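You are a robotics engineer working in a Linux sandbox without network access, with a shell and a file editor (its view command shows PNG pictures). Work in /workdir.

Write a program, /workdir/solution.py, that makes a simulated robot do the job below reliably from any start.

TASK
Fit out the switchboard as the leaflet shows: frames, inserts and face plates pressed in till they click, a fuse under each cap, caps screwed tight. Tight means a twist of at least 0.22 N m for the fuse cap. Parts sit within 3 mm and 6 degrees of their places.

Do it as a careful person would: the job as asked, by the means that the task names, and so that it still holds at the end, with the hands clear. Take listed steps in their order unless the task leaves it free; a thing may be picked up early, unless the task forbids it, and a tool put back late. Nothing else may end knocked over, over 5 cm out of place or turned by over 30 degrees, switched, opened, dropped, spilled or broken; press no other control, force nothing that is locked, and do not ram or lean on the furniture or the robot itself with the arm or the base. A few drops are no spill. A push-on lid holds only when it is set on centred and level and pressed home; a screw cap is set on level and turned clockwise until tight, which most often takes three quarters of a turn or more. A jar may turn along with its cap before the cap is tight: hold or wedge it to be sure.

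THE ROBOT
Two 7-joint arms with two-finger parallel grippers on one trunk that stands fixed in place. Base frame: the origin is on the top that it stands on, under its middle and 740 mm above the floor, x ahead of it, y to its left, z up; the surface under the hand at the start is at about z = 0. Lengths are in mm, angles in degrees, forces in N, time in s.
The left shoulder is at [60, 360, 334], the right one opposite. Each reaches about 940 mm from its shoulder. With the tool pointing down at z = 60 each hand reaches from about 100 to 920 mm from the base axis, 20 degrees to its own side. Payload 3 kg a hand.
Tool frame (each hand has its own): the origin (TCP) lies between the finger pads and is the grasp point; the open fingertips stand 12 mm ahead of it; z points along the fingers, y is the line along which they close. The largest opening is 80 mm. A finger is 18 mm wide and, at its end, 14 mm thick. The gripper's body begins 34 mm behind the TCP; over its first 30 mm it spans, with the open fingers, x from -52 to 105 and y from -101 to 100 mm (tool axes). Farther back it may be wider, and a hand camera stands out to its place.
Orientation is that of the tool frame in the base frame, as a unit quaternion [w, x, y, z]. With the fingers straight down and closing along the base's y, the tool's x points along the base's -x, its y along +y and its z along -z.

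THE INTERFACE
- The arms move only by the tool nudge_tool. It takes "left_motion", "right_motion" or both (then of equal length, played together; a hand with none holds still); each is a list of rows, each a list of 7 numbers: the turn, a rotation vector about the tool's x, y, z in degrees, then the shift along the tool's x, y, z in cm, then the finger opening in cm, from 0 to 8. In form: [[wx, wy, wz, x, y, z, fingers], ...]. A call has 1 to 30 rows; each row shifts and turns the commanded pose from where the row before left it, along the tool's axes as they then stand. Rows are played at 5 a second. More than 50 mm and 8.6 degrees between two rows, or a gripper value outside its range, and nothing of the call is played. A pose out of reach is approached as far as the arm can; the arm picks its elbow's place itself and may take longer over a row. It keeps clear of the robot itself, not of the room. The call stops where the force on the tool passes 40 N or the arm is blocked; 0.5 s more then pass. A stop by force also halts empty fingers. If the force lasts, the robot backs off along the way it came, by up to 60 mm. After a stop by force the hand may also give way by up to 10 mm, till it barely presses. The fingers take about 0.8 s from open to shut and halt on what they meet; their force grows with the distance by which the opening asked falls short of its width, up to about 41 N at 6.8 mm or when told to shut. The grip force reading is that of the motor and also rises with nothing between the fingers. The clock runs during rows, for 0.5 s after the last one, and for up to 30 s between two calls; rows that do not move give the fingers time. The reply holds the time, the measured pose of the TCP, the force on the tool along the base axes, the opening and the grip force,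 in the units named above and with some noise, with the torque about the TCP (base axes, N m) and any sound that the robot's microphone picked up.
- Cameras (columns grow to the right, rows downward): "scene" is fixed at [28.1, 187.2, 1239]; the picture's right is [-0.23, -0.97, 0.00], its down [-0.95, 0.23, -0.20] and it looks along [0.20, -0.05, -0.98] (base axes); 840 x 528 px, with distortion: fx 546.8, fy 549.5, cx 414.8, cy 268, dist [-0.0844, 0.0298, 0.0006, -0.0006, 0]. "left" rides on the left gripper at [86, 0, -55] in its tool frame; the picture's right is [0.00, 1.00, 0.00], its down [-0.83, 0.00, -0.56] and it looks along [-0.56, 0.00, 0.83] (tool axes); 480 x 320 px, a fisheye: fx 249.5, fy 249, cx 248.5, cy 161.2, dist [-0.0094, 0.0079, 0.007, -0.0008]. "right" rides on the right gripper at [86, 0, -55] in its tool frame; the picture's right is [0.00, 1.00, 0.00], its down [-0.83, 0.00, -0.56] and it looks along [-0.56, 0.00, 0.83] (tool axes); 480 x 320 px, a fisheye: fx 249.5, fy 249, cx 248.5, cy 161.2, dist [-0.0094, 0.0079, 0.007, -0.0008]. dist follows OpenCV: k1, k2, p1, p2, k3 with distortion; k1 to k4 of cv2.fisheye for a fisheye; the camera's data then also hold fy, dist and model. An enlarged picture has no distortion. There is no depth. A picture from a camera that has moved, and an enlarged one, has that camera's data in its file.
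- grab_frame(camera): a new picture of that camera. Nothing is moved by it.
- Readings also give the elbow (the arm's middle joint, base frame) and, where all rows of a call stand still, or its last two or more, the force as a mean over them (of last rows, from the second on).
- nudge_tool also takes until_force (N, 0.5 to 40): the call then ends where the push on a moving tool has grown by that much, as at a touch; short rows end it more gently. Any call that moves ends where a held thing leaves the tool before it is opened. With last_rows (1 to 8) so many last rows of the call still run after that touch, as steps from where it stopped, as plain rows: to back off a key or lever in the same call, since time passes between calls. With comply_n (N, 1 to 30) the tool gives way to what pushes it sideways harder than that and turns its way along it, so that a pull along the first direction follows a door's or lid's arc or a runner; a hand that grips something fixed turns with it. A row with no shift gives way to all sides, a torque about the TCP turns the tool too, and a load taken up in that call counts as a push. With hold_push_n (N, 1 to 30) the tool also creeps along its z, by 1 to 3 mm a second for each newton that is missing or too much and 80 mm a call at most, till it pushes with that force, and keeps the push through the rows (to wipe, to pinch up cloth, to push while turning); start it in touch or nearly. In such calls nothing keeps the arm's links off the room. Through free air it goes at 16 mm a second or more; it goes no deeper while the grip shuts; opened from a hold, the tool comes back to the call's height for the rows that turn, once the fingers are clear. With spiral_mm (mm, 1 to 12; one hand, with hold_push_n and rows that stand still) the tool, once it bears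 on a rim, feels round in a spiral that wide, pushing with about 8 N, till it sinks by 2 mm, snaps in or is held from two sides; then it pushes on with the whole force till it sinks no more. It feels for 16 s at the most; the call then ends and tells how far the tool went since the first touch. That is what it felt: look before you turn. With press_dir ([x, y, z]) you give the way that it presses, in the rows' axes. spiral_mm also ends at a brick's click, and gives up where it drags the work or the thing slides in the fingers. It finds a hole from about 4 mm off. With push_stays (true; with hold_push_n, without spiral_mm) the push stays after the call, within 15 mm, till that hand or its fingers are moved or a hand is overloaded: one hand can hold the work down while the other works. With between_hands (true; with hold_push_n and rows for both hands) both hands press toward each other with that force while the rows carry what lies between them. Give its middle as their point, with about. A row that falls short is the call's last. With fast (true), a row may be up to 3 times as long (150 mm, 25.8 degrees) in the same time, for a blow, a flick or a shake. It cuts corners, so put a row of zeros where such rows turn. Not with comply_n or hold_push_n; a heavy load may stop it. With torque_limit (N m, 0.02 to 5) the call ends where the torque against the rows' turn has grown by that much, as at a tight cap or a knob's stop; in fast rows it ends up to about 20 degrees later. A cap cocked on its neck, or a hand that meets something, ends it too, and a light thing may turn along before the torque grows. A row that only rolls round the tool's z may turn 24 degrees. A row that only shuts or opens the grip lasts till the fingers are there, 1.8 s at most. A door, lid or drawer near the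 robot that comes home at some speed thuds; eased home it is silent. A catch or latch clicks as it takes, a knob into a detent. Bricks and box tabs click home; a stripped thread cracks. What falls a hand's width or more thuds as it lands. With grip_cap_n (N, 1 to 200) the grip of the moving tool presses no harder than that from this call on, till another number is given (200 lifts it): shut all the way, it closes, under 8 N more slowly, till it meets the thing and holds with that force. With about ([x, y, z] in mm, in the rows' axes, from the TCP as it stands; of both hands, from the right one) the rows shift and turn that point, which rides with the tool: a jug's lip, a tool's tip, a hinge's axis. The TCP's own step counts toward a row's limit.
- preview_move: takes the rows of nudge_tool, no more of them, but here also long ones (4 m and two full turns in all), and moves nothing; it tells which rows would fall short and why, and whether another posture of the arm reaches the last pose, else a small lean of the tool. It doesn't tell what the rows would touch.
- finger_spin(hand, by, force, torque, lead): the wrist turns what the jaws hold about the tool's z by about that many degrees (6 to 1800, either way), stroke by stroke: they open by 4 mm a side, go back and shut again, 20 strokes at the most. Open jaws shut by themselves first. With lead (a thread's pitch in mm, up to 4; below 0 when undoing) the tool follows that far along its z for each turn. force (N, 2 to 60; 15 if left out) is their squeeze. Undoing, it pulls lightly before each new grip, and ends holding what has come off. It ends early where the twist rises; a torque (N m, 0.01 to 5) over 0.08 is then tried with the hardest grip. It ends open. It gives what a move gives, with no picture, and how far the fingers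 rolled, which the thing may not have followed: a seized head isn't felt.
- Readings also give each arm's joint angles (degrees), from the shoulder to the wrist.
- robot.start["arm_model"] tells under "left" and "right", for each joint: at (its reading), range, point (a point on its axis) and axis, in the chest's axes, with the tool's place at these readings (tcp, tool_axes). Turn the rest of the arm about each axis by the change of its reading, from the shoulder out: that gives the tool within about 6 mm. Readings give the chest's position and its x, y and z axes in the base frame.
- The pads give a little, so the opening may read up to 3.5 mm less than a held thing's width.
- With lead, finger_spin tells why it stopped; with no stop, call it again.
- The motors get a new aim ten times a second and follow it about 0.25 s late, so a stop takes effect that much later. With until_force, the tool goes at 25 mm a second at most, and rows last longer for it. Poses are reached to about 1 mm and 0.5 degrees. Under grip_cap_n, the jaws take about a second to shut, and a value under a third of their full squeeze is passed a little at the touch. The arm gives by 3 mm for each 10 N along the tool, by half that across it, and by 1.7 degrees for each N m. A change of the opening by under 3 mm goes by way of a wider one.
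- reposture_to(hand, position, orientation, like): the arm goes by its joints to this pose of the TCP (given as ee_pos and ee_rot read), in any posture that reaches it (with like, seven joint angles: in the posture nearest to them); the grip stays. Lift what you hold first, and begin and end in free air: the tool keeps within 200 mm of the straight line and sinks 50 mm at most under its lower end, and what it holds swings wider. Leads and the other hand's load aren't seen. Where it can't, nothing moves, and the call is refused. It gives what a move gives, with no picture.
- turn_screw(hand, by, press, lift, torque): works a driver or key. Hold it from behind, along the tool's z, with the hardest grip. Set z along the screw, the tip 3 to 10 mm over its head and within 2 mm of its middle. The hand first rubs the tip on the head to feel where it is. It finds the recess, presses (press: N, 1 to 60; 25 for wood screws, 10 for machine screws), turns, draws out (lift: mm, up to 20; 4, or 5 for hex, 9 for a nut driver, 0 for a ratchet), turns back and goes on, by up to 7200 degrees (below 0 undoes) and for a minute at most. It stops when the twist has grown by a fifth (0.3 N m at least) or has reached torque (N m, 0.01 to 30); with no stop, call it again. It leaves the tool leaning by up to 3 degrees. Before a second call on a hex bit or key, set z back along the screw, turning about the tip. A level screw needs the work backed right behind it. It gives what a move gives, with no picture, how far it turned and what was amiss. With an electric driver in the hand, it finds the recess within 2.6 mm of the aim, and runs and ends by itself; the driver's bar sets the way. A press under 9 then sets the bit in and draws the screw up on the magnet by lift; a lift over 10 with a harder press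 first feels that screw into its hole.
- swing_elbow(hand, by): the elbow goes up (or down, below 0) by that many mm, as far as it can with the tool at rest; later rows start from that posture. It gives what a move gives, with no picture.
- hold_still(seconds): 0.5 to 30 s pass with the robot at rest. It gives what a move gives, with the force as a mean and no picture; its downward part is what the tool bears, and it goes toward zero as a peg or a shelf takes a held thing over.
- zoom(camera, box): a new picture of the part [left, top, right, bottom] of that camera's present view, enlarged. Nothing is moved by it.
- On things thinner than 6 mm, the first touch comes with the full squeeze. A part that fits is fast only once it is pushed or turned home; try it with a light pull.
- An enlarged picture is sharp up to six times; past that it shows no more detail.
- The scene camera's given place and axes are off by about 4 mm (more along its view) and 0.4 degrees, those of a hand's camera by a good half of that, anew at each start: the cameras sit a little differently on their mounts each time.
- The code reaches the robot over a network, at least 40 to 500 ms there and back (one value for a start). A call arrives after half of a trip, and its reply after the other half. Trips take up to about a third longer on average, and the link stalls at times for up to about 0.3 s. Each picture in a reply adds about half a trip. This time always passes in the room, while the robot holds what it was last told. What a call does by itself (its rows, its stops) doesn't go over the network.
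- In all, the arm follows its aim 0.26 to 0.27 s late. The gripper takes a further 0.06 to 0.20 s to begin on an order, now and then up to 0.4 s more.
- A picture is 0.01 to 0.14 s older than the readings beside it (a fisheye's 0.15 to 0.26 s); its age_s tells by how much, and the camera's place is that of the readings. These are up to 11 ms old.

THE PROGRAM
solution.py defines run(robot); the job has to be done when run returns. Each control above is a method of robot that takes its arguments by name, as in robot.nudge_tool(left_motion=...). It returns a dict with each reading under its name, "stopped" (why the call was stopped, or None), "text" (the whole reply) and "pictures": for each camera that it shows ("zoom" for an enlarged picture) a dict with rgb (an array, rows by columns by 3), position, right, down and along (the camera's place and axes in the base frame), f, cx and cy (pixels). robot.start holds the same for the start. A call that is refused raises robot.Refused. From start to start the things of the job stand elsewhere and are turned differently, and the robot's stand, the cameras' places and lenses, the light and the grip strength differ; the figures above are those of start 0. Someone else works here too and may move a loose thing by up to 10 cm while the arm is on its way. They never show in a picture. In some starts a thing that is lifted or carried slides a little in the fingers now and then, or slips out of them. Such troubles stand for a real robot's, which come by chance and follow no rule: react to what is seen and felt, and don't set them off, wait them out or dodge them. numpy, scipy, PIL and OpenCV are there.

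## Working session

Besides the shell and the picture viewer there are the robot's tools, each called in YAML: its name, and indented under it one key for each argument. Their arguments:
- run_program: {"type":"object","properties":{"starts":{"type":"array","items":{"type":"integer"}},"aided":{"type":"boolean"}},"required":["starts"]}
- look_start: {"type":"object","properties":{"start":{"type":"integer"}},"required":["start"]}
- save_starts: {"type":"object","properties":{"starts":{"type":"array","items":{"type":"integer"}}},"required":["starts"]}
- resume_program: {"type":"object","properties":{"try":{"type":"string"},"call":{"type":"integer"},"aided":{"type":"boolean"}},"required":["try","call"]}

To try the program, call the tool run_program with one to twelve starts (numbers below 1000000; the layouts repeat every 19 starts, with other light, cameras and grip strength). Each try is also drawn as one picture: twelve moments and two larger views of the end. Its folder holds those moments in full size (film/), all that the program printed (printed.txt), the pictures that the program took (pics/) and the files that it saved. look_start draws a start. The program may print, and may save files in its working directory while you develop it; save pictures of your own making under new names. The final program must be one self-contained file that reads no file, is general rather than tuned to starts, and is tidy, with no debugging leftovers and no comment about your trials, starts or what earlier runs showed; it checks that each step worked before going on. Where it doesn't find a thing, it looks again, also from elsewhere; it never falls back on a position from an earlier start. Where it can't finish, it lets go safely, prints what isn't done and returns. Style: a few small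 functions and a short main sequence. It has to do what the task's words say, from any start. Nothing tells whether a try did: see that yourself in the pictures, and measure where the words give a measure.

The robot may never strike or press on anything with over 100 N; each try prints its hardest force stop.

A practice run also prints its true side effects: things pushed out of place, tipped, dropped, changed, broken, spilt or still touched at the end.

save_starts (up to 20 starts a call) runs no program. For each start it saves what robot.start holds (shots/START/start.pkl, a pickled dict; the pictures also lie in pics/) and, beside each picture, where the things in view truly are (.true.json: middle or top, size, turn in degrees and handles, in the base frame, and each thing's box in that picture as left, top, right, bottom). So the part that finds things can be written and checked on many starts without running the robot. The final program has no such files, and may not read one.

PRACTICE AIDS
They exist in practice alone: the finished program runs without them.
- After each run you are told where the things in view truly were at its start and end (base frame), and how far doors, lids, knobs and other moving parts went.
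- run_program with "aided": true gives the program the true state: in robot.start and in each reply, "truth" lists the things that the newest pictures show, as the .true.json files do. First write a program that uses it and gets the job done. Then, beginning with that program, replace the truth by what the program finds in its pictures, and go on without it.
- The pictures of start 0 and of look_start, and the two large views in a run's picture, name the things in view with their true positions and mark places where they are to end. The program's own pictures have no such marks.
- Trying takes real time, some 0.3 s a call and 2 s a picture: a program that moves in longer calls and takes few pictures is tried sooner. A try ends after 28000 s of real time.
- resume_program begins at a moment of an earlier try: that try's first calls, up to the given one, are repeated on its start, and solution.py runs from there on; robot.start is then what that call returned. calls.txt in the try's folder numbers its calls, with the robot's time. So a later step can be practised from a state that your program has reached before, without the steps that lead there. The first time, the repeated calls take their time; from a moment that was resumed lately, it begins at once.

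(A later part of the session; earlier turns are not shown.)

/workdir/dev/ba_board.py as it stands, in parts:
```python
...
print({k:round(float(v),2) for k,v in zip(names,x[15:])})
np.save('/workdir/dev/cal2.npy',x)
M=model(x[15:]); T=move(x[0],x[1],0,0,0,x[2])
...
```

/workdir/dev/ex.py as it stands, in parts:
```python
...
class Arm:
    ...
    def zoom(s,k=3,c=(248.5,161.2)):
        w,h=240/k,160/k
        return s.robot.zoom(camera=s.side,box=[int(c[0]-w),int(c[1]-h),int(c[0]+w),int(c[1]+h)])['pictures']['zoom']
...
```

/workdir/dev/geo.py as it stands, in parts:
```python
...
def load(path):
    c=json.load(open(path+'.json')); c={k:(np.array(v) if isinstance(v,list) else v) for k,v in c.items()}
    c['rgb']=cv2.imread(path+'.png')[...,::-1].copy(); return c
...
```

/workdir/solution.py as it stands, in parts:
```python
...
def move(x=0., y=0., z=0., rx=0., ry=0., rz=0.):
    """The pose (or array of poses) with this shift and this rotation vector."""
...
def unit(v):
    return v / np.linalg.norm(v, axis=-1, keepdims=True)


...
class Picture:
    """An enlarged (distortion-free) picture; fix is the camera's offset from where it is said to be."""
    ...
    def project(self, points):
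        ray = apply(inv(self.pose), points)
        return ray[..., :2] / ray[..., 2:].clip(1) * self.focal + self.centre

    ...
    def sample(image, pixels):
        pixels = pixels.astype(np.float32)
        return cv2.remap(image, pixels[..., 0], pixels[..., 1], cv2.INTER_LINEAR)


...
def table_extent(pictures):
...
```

run_program:
  starts: [30,31,32,33,34,35,36,37]

```text
start 30: the program ran to its end; ended at 49 s after 27 calls; force stops 0; side effects: none; picture: runs/016_start30/film.png
truly, at the start (base frame, mm): cartridge fuse middle [493.0, 204.0, 18.0], turned 68.0 degrees; cartridge fuse middle [525.0, 49.0, 18.0], turned -177.0 degrees; black mounting frame middle [114.0, 491.0, 7.0], turned -180.0 degrees; socket insert middle [445.0, 231.0, 13.0], turned -128.0 degrees; socket insert middle [454.0, -140.0, 13.0], turned 126.0 degrees; socket insert middle [526.0, -201.0, 13.0], turned -53.0 degrees; face plate middle [471.0, 441.0, 5.0], turned -89.0 degrees; grey mounting frame middle [234.0, 707.0, 7.0], turned -110.0 degrees; switch insert middle [184.0, -255.0, 13.0], turned 10.0 degrees; pilot lamp middle [164.0, 110.0, 13.0], turned -112.0 degrees; switch insert middle [268.0, -26.0, 13.0], turned -53.0 degrees; face plate middle [493.0, 549.0, 5.0], turned -107.0 degrees; green mounting frame middle [276.0, 482.0, 7.0], turned 104.0 degrees; blank insert middle [286.0, -130.0, 13.0], turned -143.0 degrees; bell push middle [101.0, -12.0, 13.0], turned 82.0 degrees; blank insert middle [397.0, -110.0, 13.0], turned -102.0 degrees
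truly, at the end (base frame, mm): cartridge fuse middle [493.0, 204.0, 18.0], turned 68.0 degrees; cartridge fuse middle [525.0, 49.0, 18.0], turned -177.0 degrees; black mounting frame middle [114.0, 491.0, 7.0], turned -180.0 degrees; socket insert middle [445.0, 231.0, 13.0], turned -128.0 degrees; socket insert middle [454.0, -140.0, 13.0], turned 126.0 degrees; socket insert middle [526.0, -201.0, 13.0], turned -53.0 degrees; face plate middle [471.0, 441.0, 5.0], turned -89.0 degrees; grey mounting frame middle [234.0, 707.0, 7.0], turned -110.0 degrees; switch insert middle [184.0, -255.0, 13.0], turned 10.0 degrees; pilot lamp middle [164.0, 110.0, 13.0], turned -112.0 degrees; switch insert middle [268.0, -26.0, 13.0], turned -53.0 degrees; face plate middle [493.0, 549.0, 5.0], turned -107.0 degrees; green mounting frame middle [276.0, 482.0, 7.0], turned 104.0 degrees; blank insert middle [286.0, -130.0, 13.0], turned -143.0 degrees; bell push middle [101.0, -12.0, 13.0], turned 82.0 degrees; blank insert middle [397.0, -110.0, 13.0], turned -102.0 degrees

start 31: the program ran to its end; ended at 41 s after 25 calls; force stops 0; side effects: none; picture: runs/016_start31/film.png
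truly, at the start (base frame, mm): cartridge fuse middle [475.0, 198.0, 18.0], turned -135.0 degrees; cartridge fuse middle [398.0, 242.0, 18.0], turned -155.0 degrees; black mounting frame middle [206.0, 447.0, 7.0], turned 39.0 degrees; socket insert middle [111.0, 39.0, 13.0], turned -161.0 degrees; socket insert middle [500.0, -212.0, 13.0], turned 175.0 degrees; socket insert middle [441.0, 132.0, 13.0], turned 32.0 degrees; face plate middle [411.0, 372.0, 5.0], turned -119.0 degrees; switch insert middle [398.0, -184.0, 13.0], turned -73.0 degrees; pilot lamp middle [235.0, -115.0, 13.0], turned 62.0 degrees; switch insert middle [489.0, -330.0, 13.0], turned -144.0 degrees; face plate middle [558.0, 472.0, 5.0], turned -90.0 degrees; green mounting frame middle [82.0, 223.0, 7.0], turned -9.0 degrees; blank insert middle [83.0, -32.0, 13.0], turned 44.0 degrees; bell push middle [147.0, -181.0, 13.0], turned 19.0 degrees; blank insert middle [186.0, 127.0, 13.0], turned 165.0 degrees; face plate middle [608.0, 591.0, 5.0], turned 65.0 degrees
truly, at the end (base frame, mm): cartridge fuse middle [475.0, 198.0, 18.0], turned -135.0 degrees; cartridge fuse middle [398.0, 242.0, 18.0], turned -155.0 degrees; black mounting frame middle [206.0, 447.0, 7.0], turned 39.0 degrees; socket insert middle [111.0, 39.0, 13.0], turned -161.0 degrees; socket insert middle [500.0, -212.0, 13.0], turned 175.0 degrees; socket insert middle [441.0, 132.0, 13.0], turned 32.0 degrees; face plate middle [411.0, 372.0, 5.0], turned -119.0 degrees; switch insert middle [398.0, -184.0, 13.0], turned -73.0 degrees; pilot lamp middle [235.0, -115.0, 13.0], turned 62.0 degrees; switch insert middle [489.0, -330.0, 13.0], turned -144.0 degrees; face plate middle [558.0, 472.0, 5.0],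 turned -90.0 degrees; green mounting frame middle [82.0, 223.0, 7.0], turned -9.0 degrees; blank insert middle [83.0, -32.0, 13.0], turned 44.0 degrees; bell push middle [147.0, -181.0, 13.0], turned 19.0 degrees; blank insert middle [186.0, 127.0, 13.0], turned 165.0 degrees; face plate middle [608.0, 591.0, 5.0], turned 65.0 degrees

start 32: the program ran to its end; ended at 49 s after 25 calls; force stops 0; side effects: none; picture: runs/016_start32/film.png
truly, at the start (base frame, mm): cartridge fuse middle [552.0, -499.0, 18.0], turned -86.0 degrees; cartridge fuse middle [226.0, -370.0, 18.0], turned 177.0 degrees; black mounting frame middle [328.0, 203.0, 7.0], turned -58.0 degrees; socket insert middle [178.0, -204.0, 13.0], turned 32.0 degrees; socket insert middle [331.0, -591.0, 13.0], turned -178.0 degrees; socket insert middle [410.0, -444.0, 13.0], turned -149.0 degrees; face plate middle [485.0, 125.0, 5.0], turned -88.0 degrees; grey mounting frame middle [246.0, 314.0, 7.0], turned 74.0 degrees; switch insert middle [486.0, -173.0, 13.0], turned 122.0 degrees; pilot lamp middle [216.0, -456.0, 13.0], turned -85.0 degrees; switch insert middle [485.0, -482.0, 13.0], turned 111.0 degrees; face plate middle [494.0, 222.0, 5.0], turned -93.0 degrees; green mounting frame middle [360.0, 431.0, 7.0], turned -11.0 degrees; blank insert middle [464.0, -109.0, 13.0], turned 149.0 degrees; bell push middle [308.0, -518.0, 13.0], turned 61.0 degrees; blank insert middle [210.0, -268.0, 13.0], turned -82.0 degrees
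truly, at the end (base frame, mm): cartridge fuse middle [552.0, -499.0, 18.0], turned -86.0 degrees; cartridge fuse middle [226.0, -370.0, 18.0], turned 177.0 degrees; black mounting frame middle [328.0, 203.0, 7.0], turned -58.0 degrees; socket insert middle [178.0, -204.0, 13.0], turned 32.0 degrees; socket insert middle [331.0, -591.0, 13.0], turned -178.0 degrees; socket insert middle [410.0, -444.0, 13.0], turned -149.0 degrees; face plate middle [485.0, 125.0, 5.0], turned -88.0 degrees; grey mounting frame middle [246.0, 314.0, 7.0], turned 74.0 degrees; switch insert middle [486.0, -173.0, 13.0], turned 122.0 degrees; pilot lamp middle [216.0, -456.0, 13.0], turned -85.0 degrees; switch insert middle [485.0, -482.0, 13.0], turned 111.0 degrees; face plate middle [494.0, 222.0, 5.0], turned -93.0 degrees; green mounting frame middle [360.0, 431.0, 7.0], turned -11.0 degrees; blank insert middle [464.0, -109.0, 13.0], turned 149.0 degrees; bell push middle [308.0, -518.0, 13.0], turned 61.0 degrees; blank insert middle [210.0, -268.0, 13.0], turned -82.0 degrees

start 33: the program ran to its end; ended at 43 s after 27 calls; force stops 0; side effects: none; picture: runs/016_start33/film.png
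truly, at the start (base frame, mm): cartridge fuse middle [227.0, -163.0, 18.0], turned -107.0 degrees; cartridge fuse middle [162.0, 30.0, 18.0], turned 147.0 degrees; black mounting frame middle [426.0, 518.0, 7.0], turned 98.0 degrees; socket insert middle [463.0, 76.0, 13.0], turned 180.0 degrees; socket insert middle [519.0, -277.0, 13.0], turned 128.0 degrees; socket insert middle [266.0, -247.0, 13.0], turned -170.0 degrees; face plate middle [518.0, 420.0, 5.0], turned -95.0 degrees; grey mounting frame middle [123.0, 517.0, 7.0], turned -31.0 degrees; switch insert middle [329.0, -217.0, 13.0], turned -48.0 degrees; pilot lamp middle [214.0, -55.0, 13.0], turned -89.0 degrees; switch insert middle [382.0, -225.0, 13.0], turned 91.0 degrees; face plate middle [666.0, 513.0, 5.0], turned 79.0 degrees; green mounting frame middle [123.0, 680.0, 7.0], turned -97.0 degrees; blank insert middle [400.0, -137.0, 13.0], turned -107.0 degrees; bell push middle [185.0, 97.0, 13.0], turned -149.0 degrees; blank insert middle [543.0, -182.0, 13.0], turned -23.0 degrees
truly, at the end (base frame, mm): cartridge fuse middle [227.0, -163.0, 18.0], turned -107.0 degrees; cartridge fuse middle [162.0, 30.0, 18.0], turned 147.0 degrees; black mounting frame middle [426.0, 518.0, 7.0], turned 98.0 degrees; socket insert middle [463.0, 76.0, 13.0], turned 180.0 degrees; socket insert middle [519.0, -277.0, 13.0], turned 128.0 degrees; socket insert middle [266.0, -247.0, 13.0], turned -170.0 degrees; face plate middle [518.0, 420.0, 5.0], turned -95.0 degrees; grey mounting frame middle [123.0, 517.0, 7.0], turned -31.0 degrees; switch insert middle [329.0, -217.0, 13.0], turned -48.0 degrees; pilot lamp middle [214.0, -55.0, 13.0], turned -89.0 degrees; switch insert middle [382.0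, -225.0, 13.0], turned 91.0 degrees; face plate middle [666.0, 513.0, 5.0], turned 79.0 degrees; green mounting frame middle [123.0, 680.0, 7.0], turned -97.0 degrees; blank insert middle [400.0, -137.0, 13.0], turned -107.0 degrees; bell push middle [185.0, 97.0, 13.0], turned -149.0 degrees; blank insert middle [543.0, -182.0, 13.0], turned -23.0 degrees

start 34: the program ran to its end; ended at 50 s after 27 calls; force stops 0; side effects: none; picture: runs/016_start34/film.png
truly, at the start (base frame, mm): cartridge fuse middle [260.0, -229.0, 18.0], turned -134.0 degrees; cartridge fuse middle [250.0, 250.0, 18.0], turned -103.0 degrees; black mounting frame middle [161.0, 474.0, 7.0], turned 105.0 degrees; socket insert middle [161.0, 56.0, 13.0], turned -144.0 degrees; socket insert middle [453.0, -276.0, 13.0], turned -56.0 degrees; socket insert middle [375.0, -132.0, 13.0], turned -80.0 degrees; face plate middle [487.0, 346.0, 5.0], turned -14.0 degrees; grey mounting frame middle [331.0, 542.0, 7.0], turned -69.0 degrees; switch insert middle [124.0, -80.0, 13.0], turned 55.0 degrees; pilot lamp middle [476.0, 151.0, 13.0], turned -106.0 degrees; switch insert middle [290.0, -145.0, 13.0], turned 15.0 degrees; face plate middle [581.0, 493.0, 5.0], turned 55.0 degrees; green mounting frame middle [164.0, 223.0, 7.0], turned -25.0 degrees; blank insert middle [442.0, -141.0, 13.0], turned 145.0 degrees; bell push middle [280.0, -80.0, 13.0], turned 177.0 degrees; blank insert middle [507.0, 46.0, 13.0], turned -93.0 degrees
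truly, at the end (base frame, mm): cartridge fuse middle [260.0, -229.0, 18.0], turned -134.0 degrees; cartridge fuse middle [250.0, 250.0, 18.0], turned -103.0 degrees; black mounting frame middle [161.0, 474.0, 7.0], turned 105.0 degrees; socket insert middle [161.0, 56.0, 13.0], turned -144.0 degrees; socket insert middle [453.0, -276.0, 13.0], turned -56.0 degrees; socket insert middle [375.0, -132.0, 13.0], turned -80.0 degrees; face plate middle [487.0, 346.0, 5.0], turned -14.0 degrees; grey mounting frame middle [331.0, 542.0, 7.0], turned -69.0 degrees; switch insert middle [124.0, -80.0, 13.0], turned 55.0 degrees; pilot lamp middle [476.0, 151.0, 13.0], turned -106.0 degrees; switch insert middle [290.0, -145.0, 13.0], turned 15.0 degrees; face plate middle [581.0, 493.0, 5.0], turned 55.0 degrees; green mounting frame middle [164.0, 223.0, 7.0], turned -25.0 degrees; blank insert middle [442.0, -141.0, 13.0], turned 145.0 degrees; bell push middle [280.0, -80.0, 13.0], turned 177.0 degrees; blank insert middle [507.0, 46.0, 13.0], turned -93.0 degrees

start 35: the program ran to its end; ended at 49 s after 26 calls; force stops 0; side effects: none; picture: runs/016_start35/film.png
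truly, at the start (base frame, mm): cartridge fuse middle [266.0, -445.0, 18.0], turned -22.0 degrees; cartridge fuse middle [448.0, -129.0, 18.0], turned 66.0 degrees; black mounting frame middle [413.0, 336.0, 7.0], turned 122.0 degrees; socket insert middle [193.0, -284.0, 13.0], turned -157.0 degrees; socket insert middle [383.0, -753.0, 13.0], turned -50.0 degrees; socket insert middle [553.0, -708.0, 13.0], turned -137.0 degrees; face plate middle [464.0, 35.0, 5.0], turned -93.0 degrees; grey mounting frame middle [302.0, 112.0, 7.0], turned -170.0 degrees; switch insert middle [152.0, -649.0, 13.0], turned 12.0 degrees; pilot lamp middle [405.0, -548.0, 13.0], turned -99.0 degrees; switch insert middle [200.0, -422.0, 13.0], turned -172.0 degrees; face plate middle [426.0, 183.0, 5.0], turned -88.0 degrees; green mounting frame middle [152.0, 107.0, 7.0], turned -97.0 degrees; blank insert middle [500.0, -238.0, 13.0], turned -103.0 degrees; bell push middle [287.0, -677.0, 13.0], turned -86.0 degrees; blank insert middle [568.0, -545.0, 13.0], turned -136.0 degrees
truly, at the end (base frame, mm): cartridge fuse middle [266.0, -445.0, 18.0], turned -22.0 degrees; cartridge fuse middle [448.0, -129.0, 18.0], turned 66.0 degrees; black mounting frame middle [413.0, 336.0, 7.0], turned 122.0 degrees; socket insert middle [193.0, -284.0, 13.0], turned -157.0 degrees; socket insert middle [383.0, -753.0, 13.0], turned -50.0 degrees; socket insert middle [553.0, -708.0, 13.0], turned -137.0 degrees; face plate middle [464.0, 35.0, 5.0], turned -93.0 degrees; grey mounting frame middle [302.0, 112.0, 7.0], turned -170.0 degrees; switch insert middle [152.0, -649.0, 13.0], turned 12.0 degrees; pilot lamp middle [405.0, -548.0, 13.0], turned -99.0 degrees; switch insert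 middle [200.0, -422.0, 13.0], turned -172.0 degrees; face plate middle [426.0, 183.0, 5.0], turned -88.0 degrees; green mounting frame middle [152.0, 107.0, 7.0], turned -97.0 degrees; blank insert middle [500.0, -238.0, 13.0], turned -103.0 degrees; bell push middle [287.0, -677.0, 13.0], turned -86.0 degrees; blank insert middle [568.0, -545.0, 13.0], turned -136.0 degrees

start 36: the program ran to its end; ended at 37 s after 25 calls; force stops 0; side effects: none; picture: runs/016_start36/film.png
truly, at the start (base frame, mm): cartridge fuse middle [302.0, -441.0, 18.0], turned -96.0 degrees; cartridge fuse middle [157.0, -215.0, 18.0], turned -123.0 degrees; black mounting frame middle [158.0, 163.0, 7.0], turned -80.0 degrees; socket insert middle [211.0, 15.0, 13.0], turned 151.0 degrees; socket insert middle [325.0, -359.0, 13.0], turned -110.0 degrees; socket insert middle [182.0, -447.0, 13.0], turned 170.0 degrees; face plate middle [489.0, -96.0, 5.0], turned 15.0 degrees; grey mounting frame middle [310.0, 364.0, 7.0], turned -64.0 degrees; switch insert middle [571.0, -366.0, 13.0], turned 16.0 degrees; pilot lamp middle [248.0, -444.0, 13.0], turned -115.0 degrees; switch insert middle [336.0, -512.0, 13.0], turned 119.0 degrees; face plate middle [371.0, 191.0, 5.0], turned -108.0 degrees; green mounting frame middle [151.0, -146.0, 7.0], turned 90.0 degrees; blank insert middle [372.0, -433.0, 13.0], turned 121.0 degrees; bell push middle [174.0, -551.0, 13.0], turned 86.0 degrees; blank insert middle [373.0, -585.0, 13.0], turned -33.0 degrees
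truly, at the end (base frame, mm): cartridge fuse middle [302.0, -441.0, 18.0], turned -96.0 degrees; cartridge fuse middle [157.0, -215.0, 18.0], turned -123.0 degrees; black mounting frame middle [158.0, 163.0, 7.0], turned -80.0 degrees; socket insert middle [211.0, 15.0, 13.0], turned 151.0 degrees; socket insert middle [325.0, -359.0, 13.0], turned -110.0 degrees; socket insert middle [182.0, -447.0, 13.0], turned 170.0 degrees; face plate middle [489.0, -96.0, 5.0], turned 15.0 degrees; grey mounting frame middle [310.0, 364.0, 7.0], turned -64.0 degrees; switch insert middle [571.0, -366.0, 13.0], turned 16.0 degrees; pilot lamp middle [248.0, -444.0, 13.0], turned -115.0 degrees; switch insert middle [336.0, -512.0, 13.0], turned 119.0 degrees; face plate middle [371.0, 191.0, 5.0], turned -108.0 degrees; green mounting frame middle [151.0, -146.0, 7.0], turned 90.0 degrees; blank insert middle [372.0, -433.0, 13.0], turned 121.0 degrees; blank insert middle [373.0, -585.0, 13.0], turned -33.0 degrees; face plate middle [458.0, 364.0, 5.0], turned -6.0 degrees

start 37: the program ran to its end; ended at 37 s after 26 calls; force stops 0; side effects: none; picture: runs/016_start37/film.png
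truly, at the start (base frame, mm): cartridge fuse middle [219.0, 64.0, 18.0], turned -100.0 degrees; cartridge fuse middle [445.0, -233.0, 18.0], turned 5.0 degrees; black mounting frame middle [178.0, 251.0, 7.0], turned -168.0 degrees; socket insert middle [162.0, 123.0, 13.0], turned 21.0 degrees; socket insert middle [620.0, -40.0, 13.0], turned 69.0 degrees; socket insert middle [387.0, -120.0, 13.0], turned -137.0 degrees; face plate middle [95.0, 565.0, 5.0], turned 180.0 degrees; grey mounting frame middle [349.0, 700.0, 7.0], turned 136.0 degrees; switch insert middle [73.0, -106.0, 13.0], turned -93.0 degrees; pilot lamp middle [281.0, -112.0, 13.0], turned -147.0 degrees; switch insert middle [84.0, 57.0, 13.0], turned 154.0 degrees; face plate middle [485.0, 588.0, 5.0], turned 13.0 degrees; green mounting frame middle [354.0, 481.0, 7.0], turned 110.0 degrees; blank insert middle [307.0, -177.0, 13.0], turned -97.0 degrees; bell push middle [264.0, -60.0, 13.0], turned -4.0 degrees; blank insert middle [86.0, -34.0, 13.0], turned 29.0 degrees
truly, at the end (base frame, mm): cartridge fuse middle [219.0, 64.0, 18.0], turned -100.0 degrees; cartridge fuse middle [445.0, -233.0, 18.0], turned 5.0 degrees; black mounting frame middle [178.0, 251.0, 7.0], turned -168.0 degrees; socket insert middle [162.0, 123.0, 13.0], turned 21.0 degrees; socket insert middle [620.0, -40.0, 13.0], turned 69.0 degrees; socket insert middle [387.0, -120.0, 13.0], turned -137.0 degrees; face plate middle [95.0, 565.0, 5.0], turned 180.0 degrees; grey mounting frame middle [349.0, 700.0, 7.0], turned 136.0 degrees; switch insert middle [73.0, -106.0, 13.0], turned -93.0 degrees; pilot lamp middle [281.0, -112.0, 13.0], turned -147.0 degrees; switch insert middle [84.0, 57.0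, 13.0], turned 154.0 degrees; face plate middle [485.0, 588.0, 5.0], turned 13.0 degrees; green mounting frame middle [354.0, 481.0, 7.0], turned 110.0 degrees; blank insert middle [307.0, -177.0, 13.0], turned -97.0 degrees; bell push middle [264.0, -60.0, 13.0], turned -4.0 degrees; blank insert middle [86.0, -34.0, 13.0], turned 29.0 degrees
```

```bash
cd /workdir/dev; cat > data.py <<'E'
import json,glob,cv2,numpy as np,sys
sys.path.insert(0,'/workdir')
np.set_printoptions(precision=2,suppress=True,linewidth=170)
RUNS={int(d.split('start')[1])%19:d for d in sorted(glob.glob('/workdir/runs/01[456]_start*'))}
def raw(f):
    d=json.load(open(f[:-4]+'.json')); d['rgb']=cv2.imread(f)[...,::-1].copy(); return d
def zooms(d): return sorted(glob.glob(d+'/pics/*zoom.png'),key=lambda f:int(f.split('/')[-1].split('_')[0]))
def survey(k):
    z=zooms(RUNS[k])
    return z[:2], [f for f in z[3:] if not (k in(3,9) and f==z[7])], z[7] if k in (3,9) else z[2]
def truth(k):
    out={}
    for f in glob.glob(f'/workdir/shots/{k}/pics/*.true.json'):
        for t in json.load(open(f))['things']: out[(t['name'],tuple(t['centre']))]=t
    return list(out.values())
def grid(ims,cols):
    h=max(i.shape[0] for i in ims); w=max(i.shape[1] for i in ims)
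    ims=[cv2.copyMakeBorder(i if i.ndim==3 else np.dstack([i]*3),0,h-i.shape[0],0,w-i.shape[1],0) for i in ims]
    while len(ims)%cols: ims.append(np.zeros_like(ims[0]))
    return np.vstack([np.hstack(ims[k:k+cols]) for k in range(0,len(ims),cols)])
def show(ims,cols,out='/tmp/m.png'): cv2.imwrite(out,grid([np.clip(i,0,255).astype('u1') for i in ims],cols)[...,::-1])
E
cat > /tmp/t.py <<'E'
import sys; sys.path.insert(0,'/workdir/dev')
from data import *
from solution import *
ims=[]
for k in range(19):
    ov,tiles,leaf=survey(k)
    far,lo,hi=table_extent([Picture(raw(f),move()) for f in ov]); print(k,far,lo,hi,len(tiles),end=' | ')
    p=Picture(raw(leaf),move()); m=(lo+hi)/2
    s,y=np.meshgrid(np.arange(320,-20,-1.1),np.arange(m+240,m-240,-1.1),indexing='ij')
    P=np.stack([far-240+s*.485,y,s*.875],-1)
    im=np.ascontiguousarray(p.sample(p.rgb,p.project(P))); cv2.putText(im,str(k),(3,20),0,.7,(255,0,255),2); ims.append(im)
show(ims,4)
E
python /tmp/t.py
```

```text
0 820.0 -590.0 790.0 8 | 1 820.0 -500.0 890.0 8 | 2 820.0 -600.0 800.0 8 | 3 780.0 -450.0 940.0 8 | 4 830.0 -790.0 600.0 8 | 5 830.0 -490.0 890.0 8 | 6 820.0 -490.0 890.0 8 | 7 910.0 -800.0 600.0 8 | 8 830.0 -490.0 890.0 8 | 9 830.0 -900.0 500.0 8 | 10 830.0 -490.0 900.0 8 | 11 820.0 -490.0 880.0 8 | 12 780.0 -540.0 840.0 8 | 13 820.0 -800.0 590.0 8 | 14 820.0 -490.0 890.0 8 | 15 820.0 -490.0 890.0 8 | 16 830.0 -890.0 500.0 8 | 17 830.0 -790.0 590.0 8 | 18 820.0 -500.0 890.0 8 | 
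```

View /tmp/m.png

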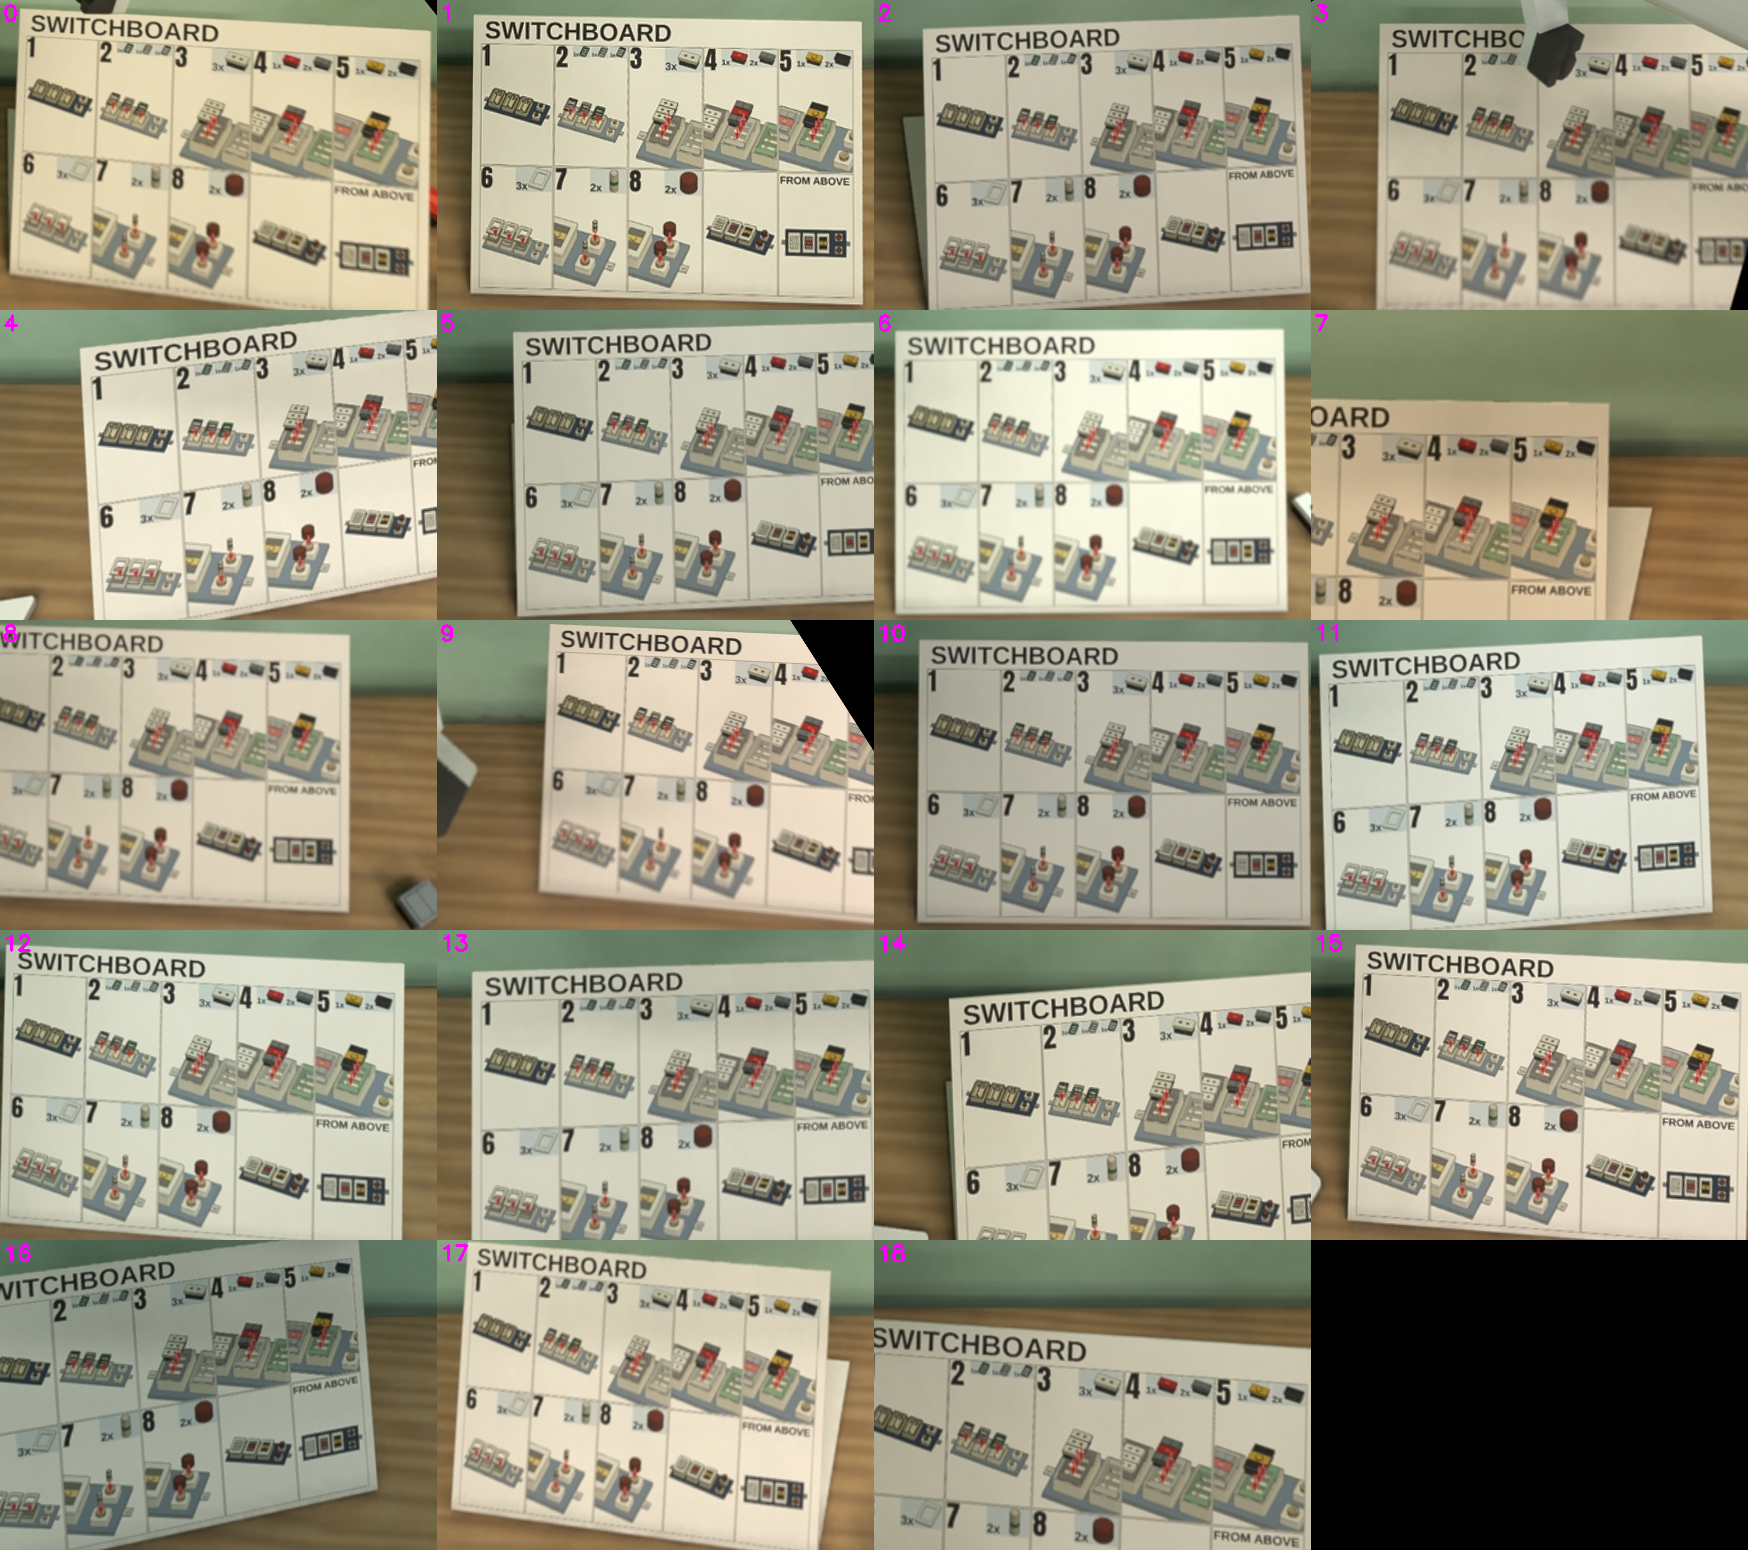

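```bash
cd /workdir/dev; cat > /tmp/t.py <<'E'
import sys; sys.path.insert(0,'/workdir/dev')
from data import *
from solution import *
def chroma(rgb):
    l=np.log(cv2.GaussianBlur(rgb,(0,0),.8)+8); return np.stack([l[...,0]-l[...,1],l[...,1]-l[...,2]],-1)
ims=[]
for k,i in ((3,1),(3,3),(7,1),(7,2),(16,2),(10,2),(6,2),(1,2)):
    p=Picture(raw(survey(k)[1][i]),move()); c=chroma(p.rgb)
    loose=(c[...,0]>.08)&(c[...,1]>.2); w=np.median(c[loose],0); d=c-w
    print(k,w,np.percentile(d[loose],[10,25,75,90],axis=0).T.ravel())
    u=unit(w); al=d@u; ac=d@[u[1],-u[0]]
    ims+= [p.rgb,np.dstack([128+ac*600,128+al*300,128+al*300])]
show([cv2.resize(i,(400,400)) for i in ims],4)
E
python /tmp/t.py
```

```text
3 [0.2  0.37] [-0.01 -0.01  0.01  0.02 -0.04 -0.02  0.02  0.04]
3 [0.2  0.36] [-0.02 -0.01  0.01  0.02 -0.04 -0.02  0.03  0.05]
7 [0.27 0.45] [-0.02 -0.01  0.01  0.02 -0.05 -0.03  0.03  0.05]
7 [0.27 0.43] [-0.15 -0.02  0.01  0.02 -0.14 -0.04  0.03  0.05]
16 [0.11 0.33] [-0.02 -0.01  0.01  0.02 -0.05 -0.03  0.02  0.04]
10 [0.18 0.34] [-0.02 -0.01  0.01  0.02 -0.05 -0.03  0.03  0.04]
6 [0.19 0.36] [-0.02 -0.01  0.01  0.02 -0.05 -0.03  0.02  0.04]
1 [0.16 0.39] [-0.02 -0.01  0.01  0.03 -0.05 -0.03  0.03  0.06]
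```

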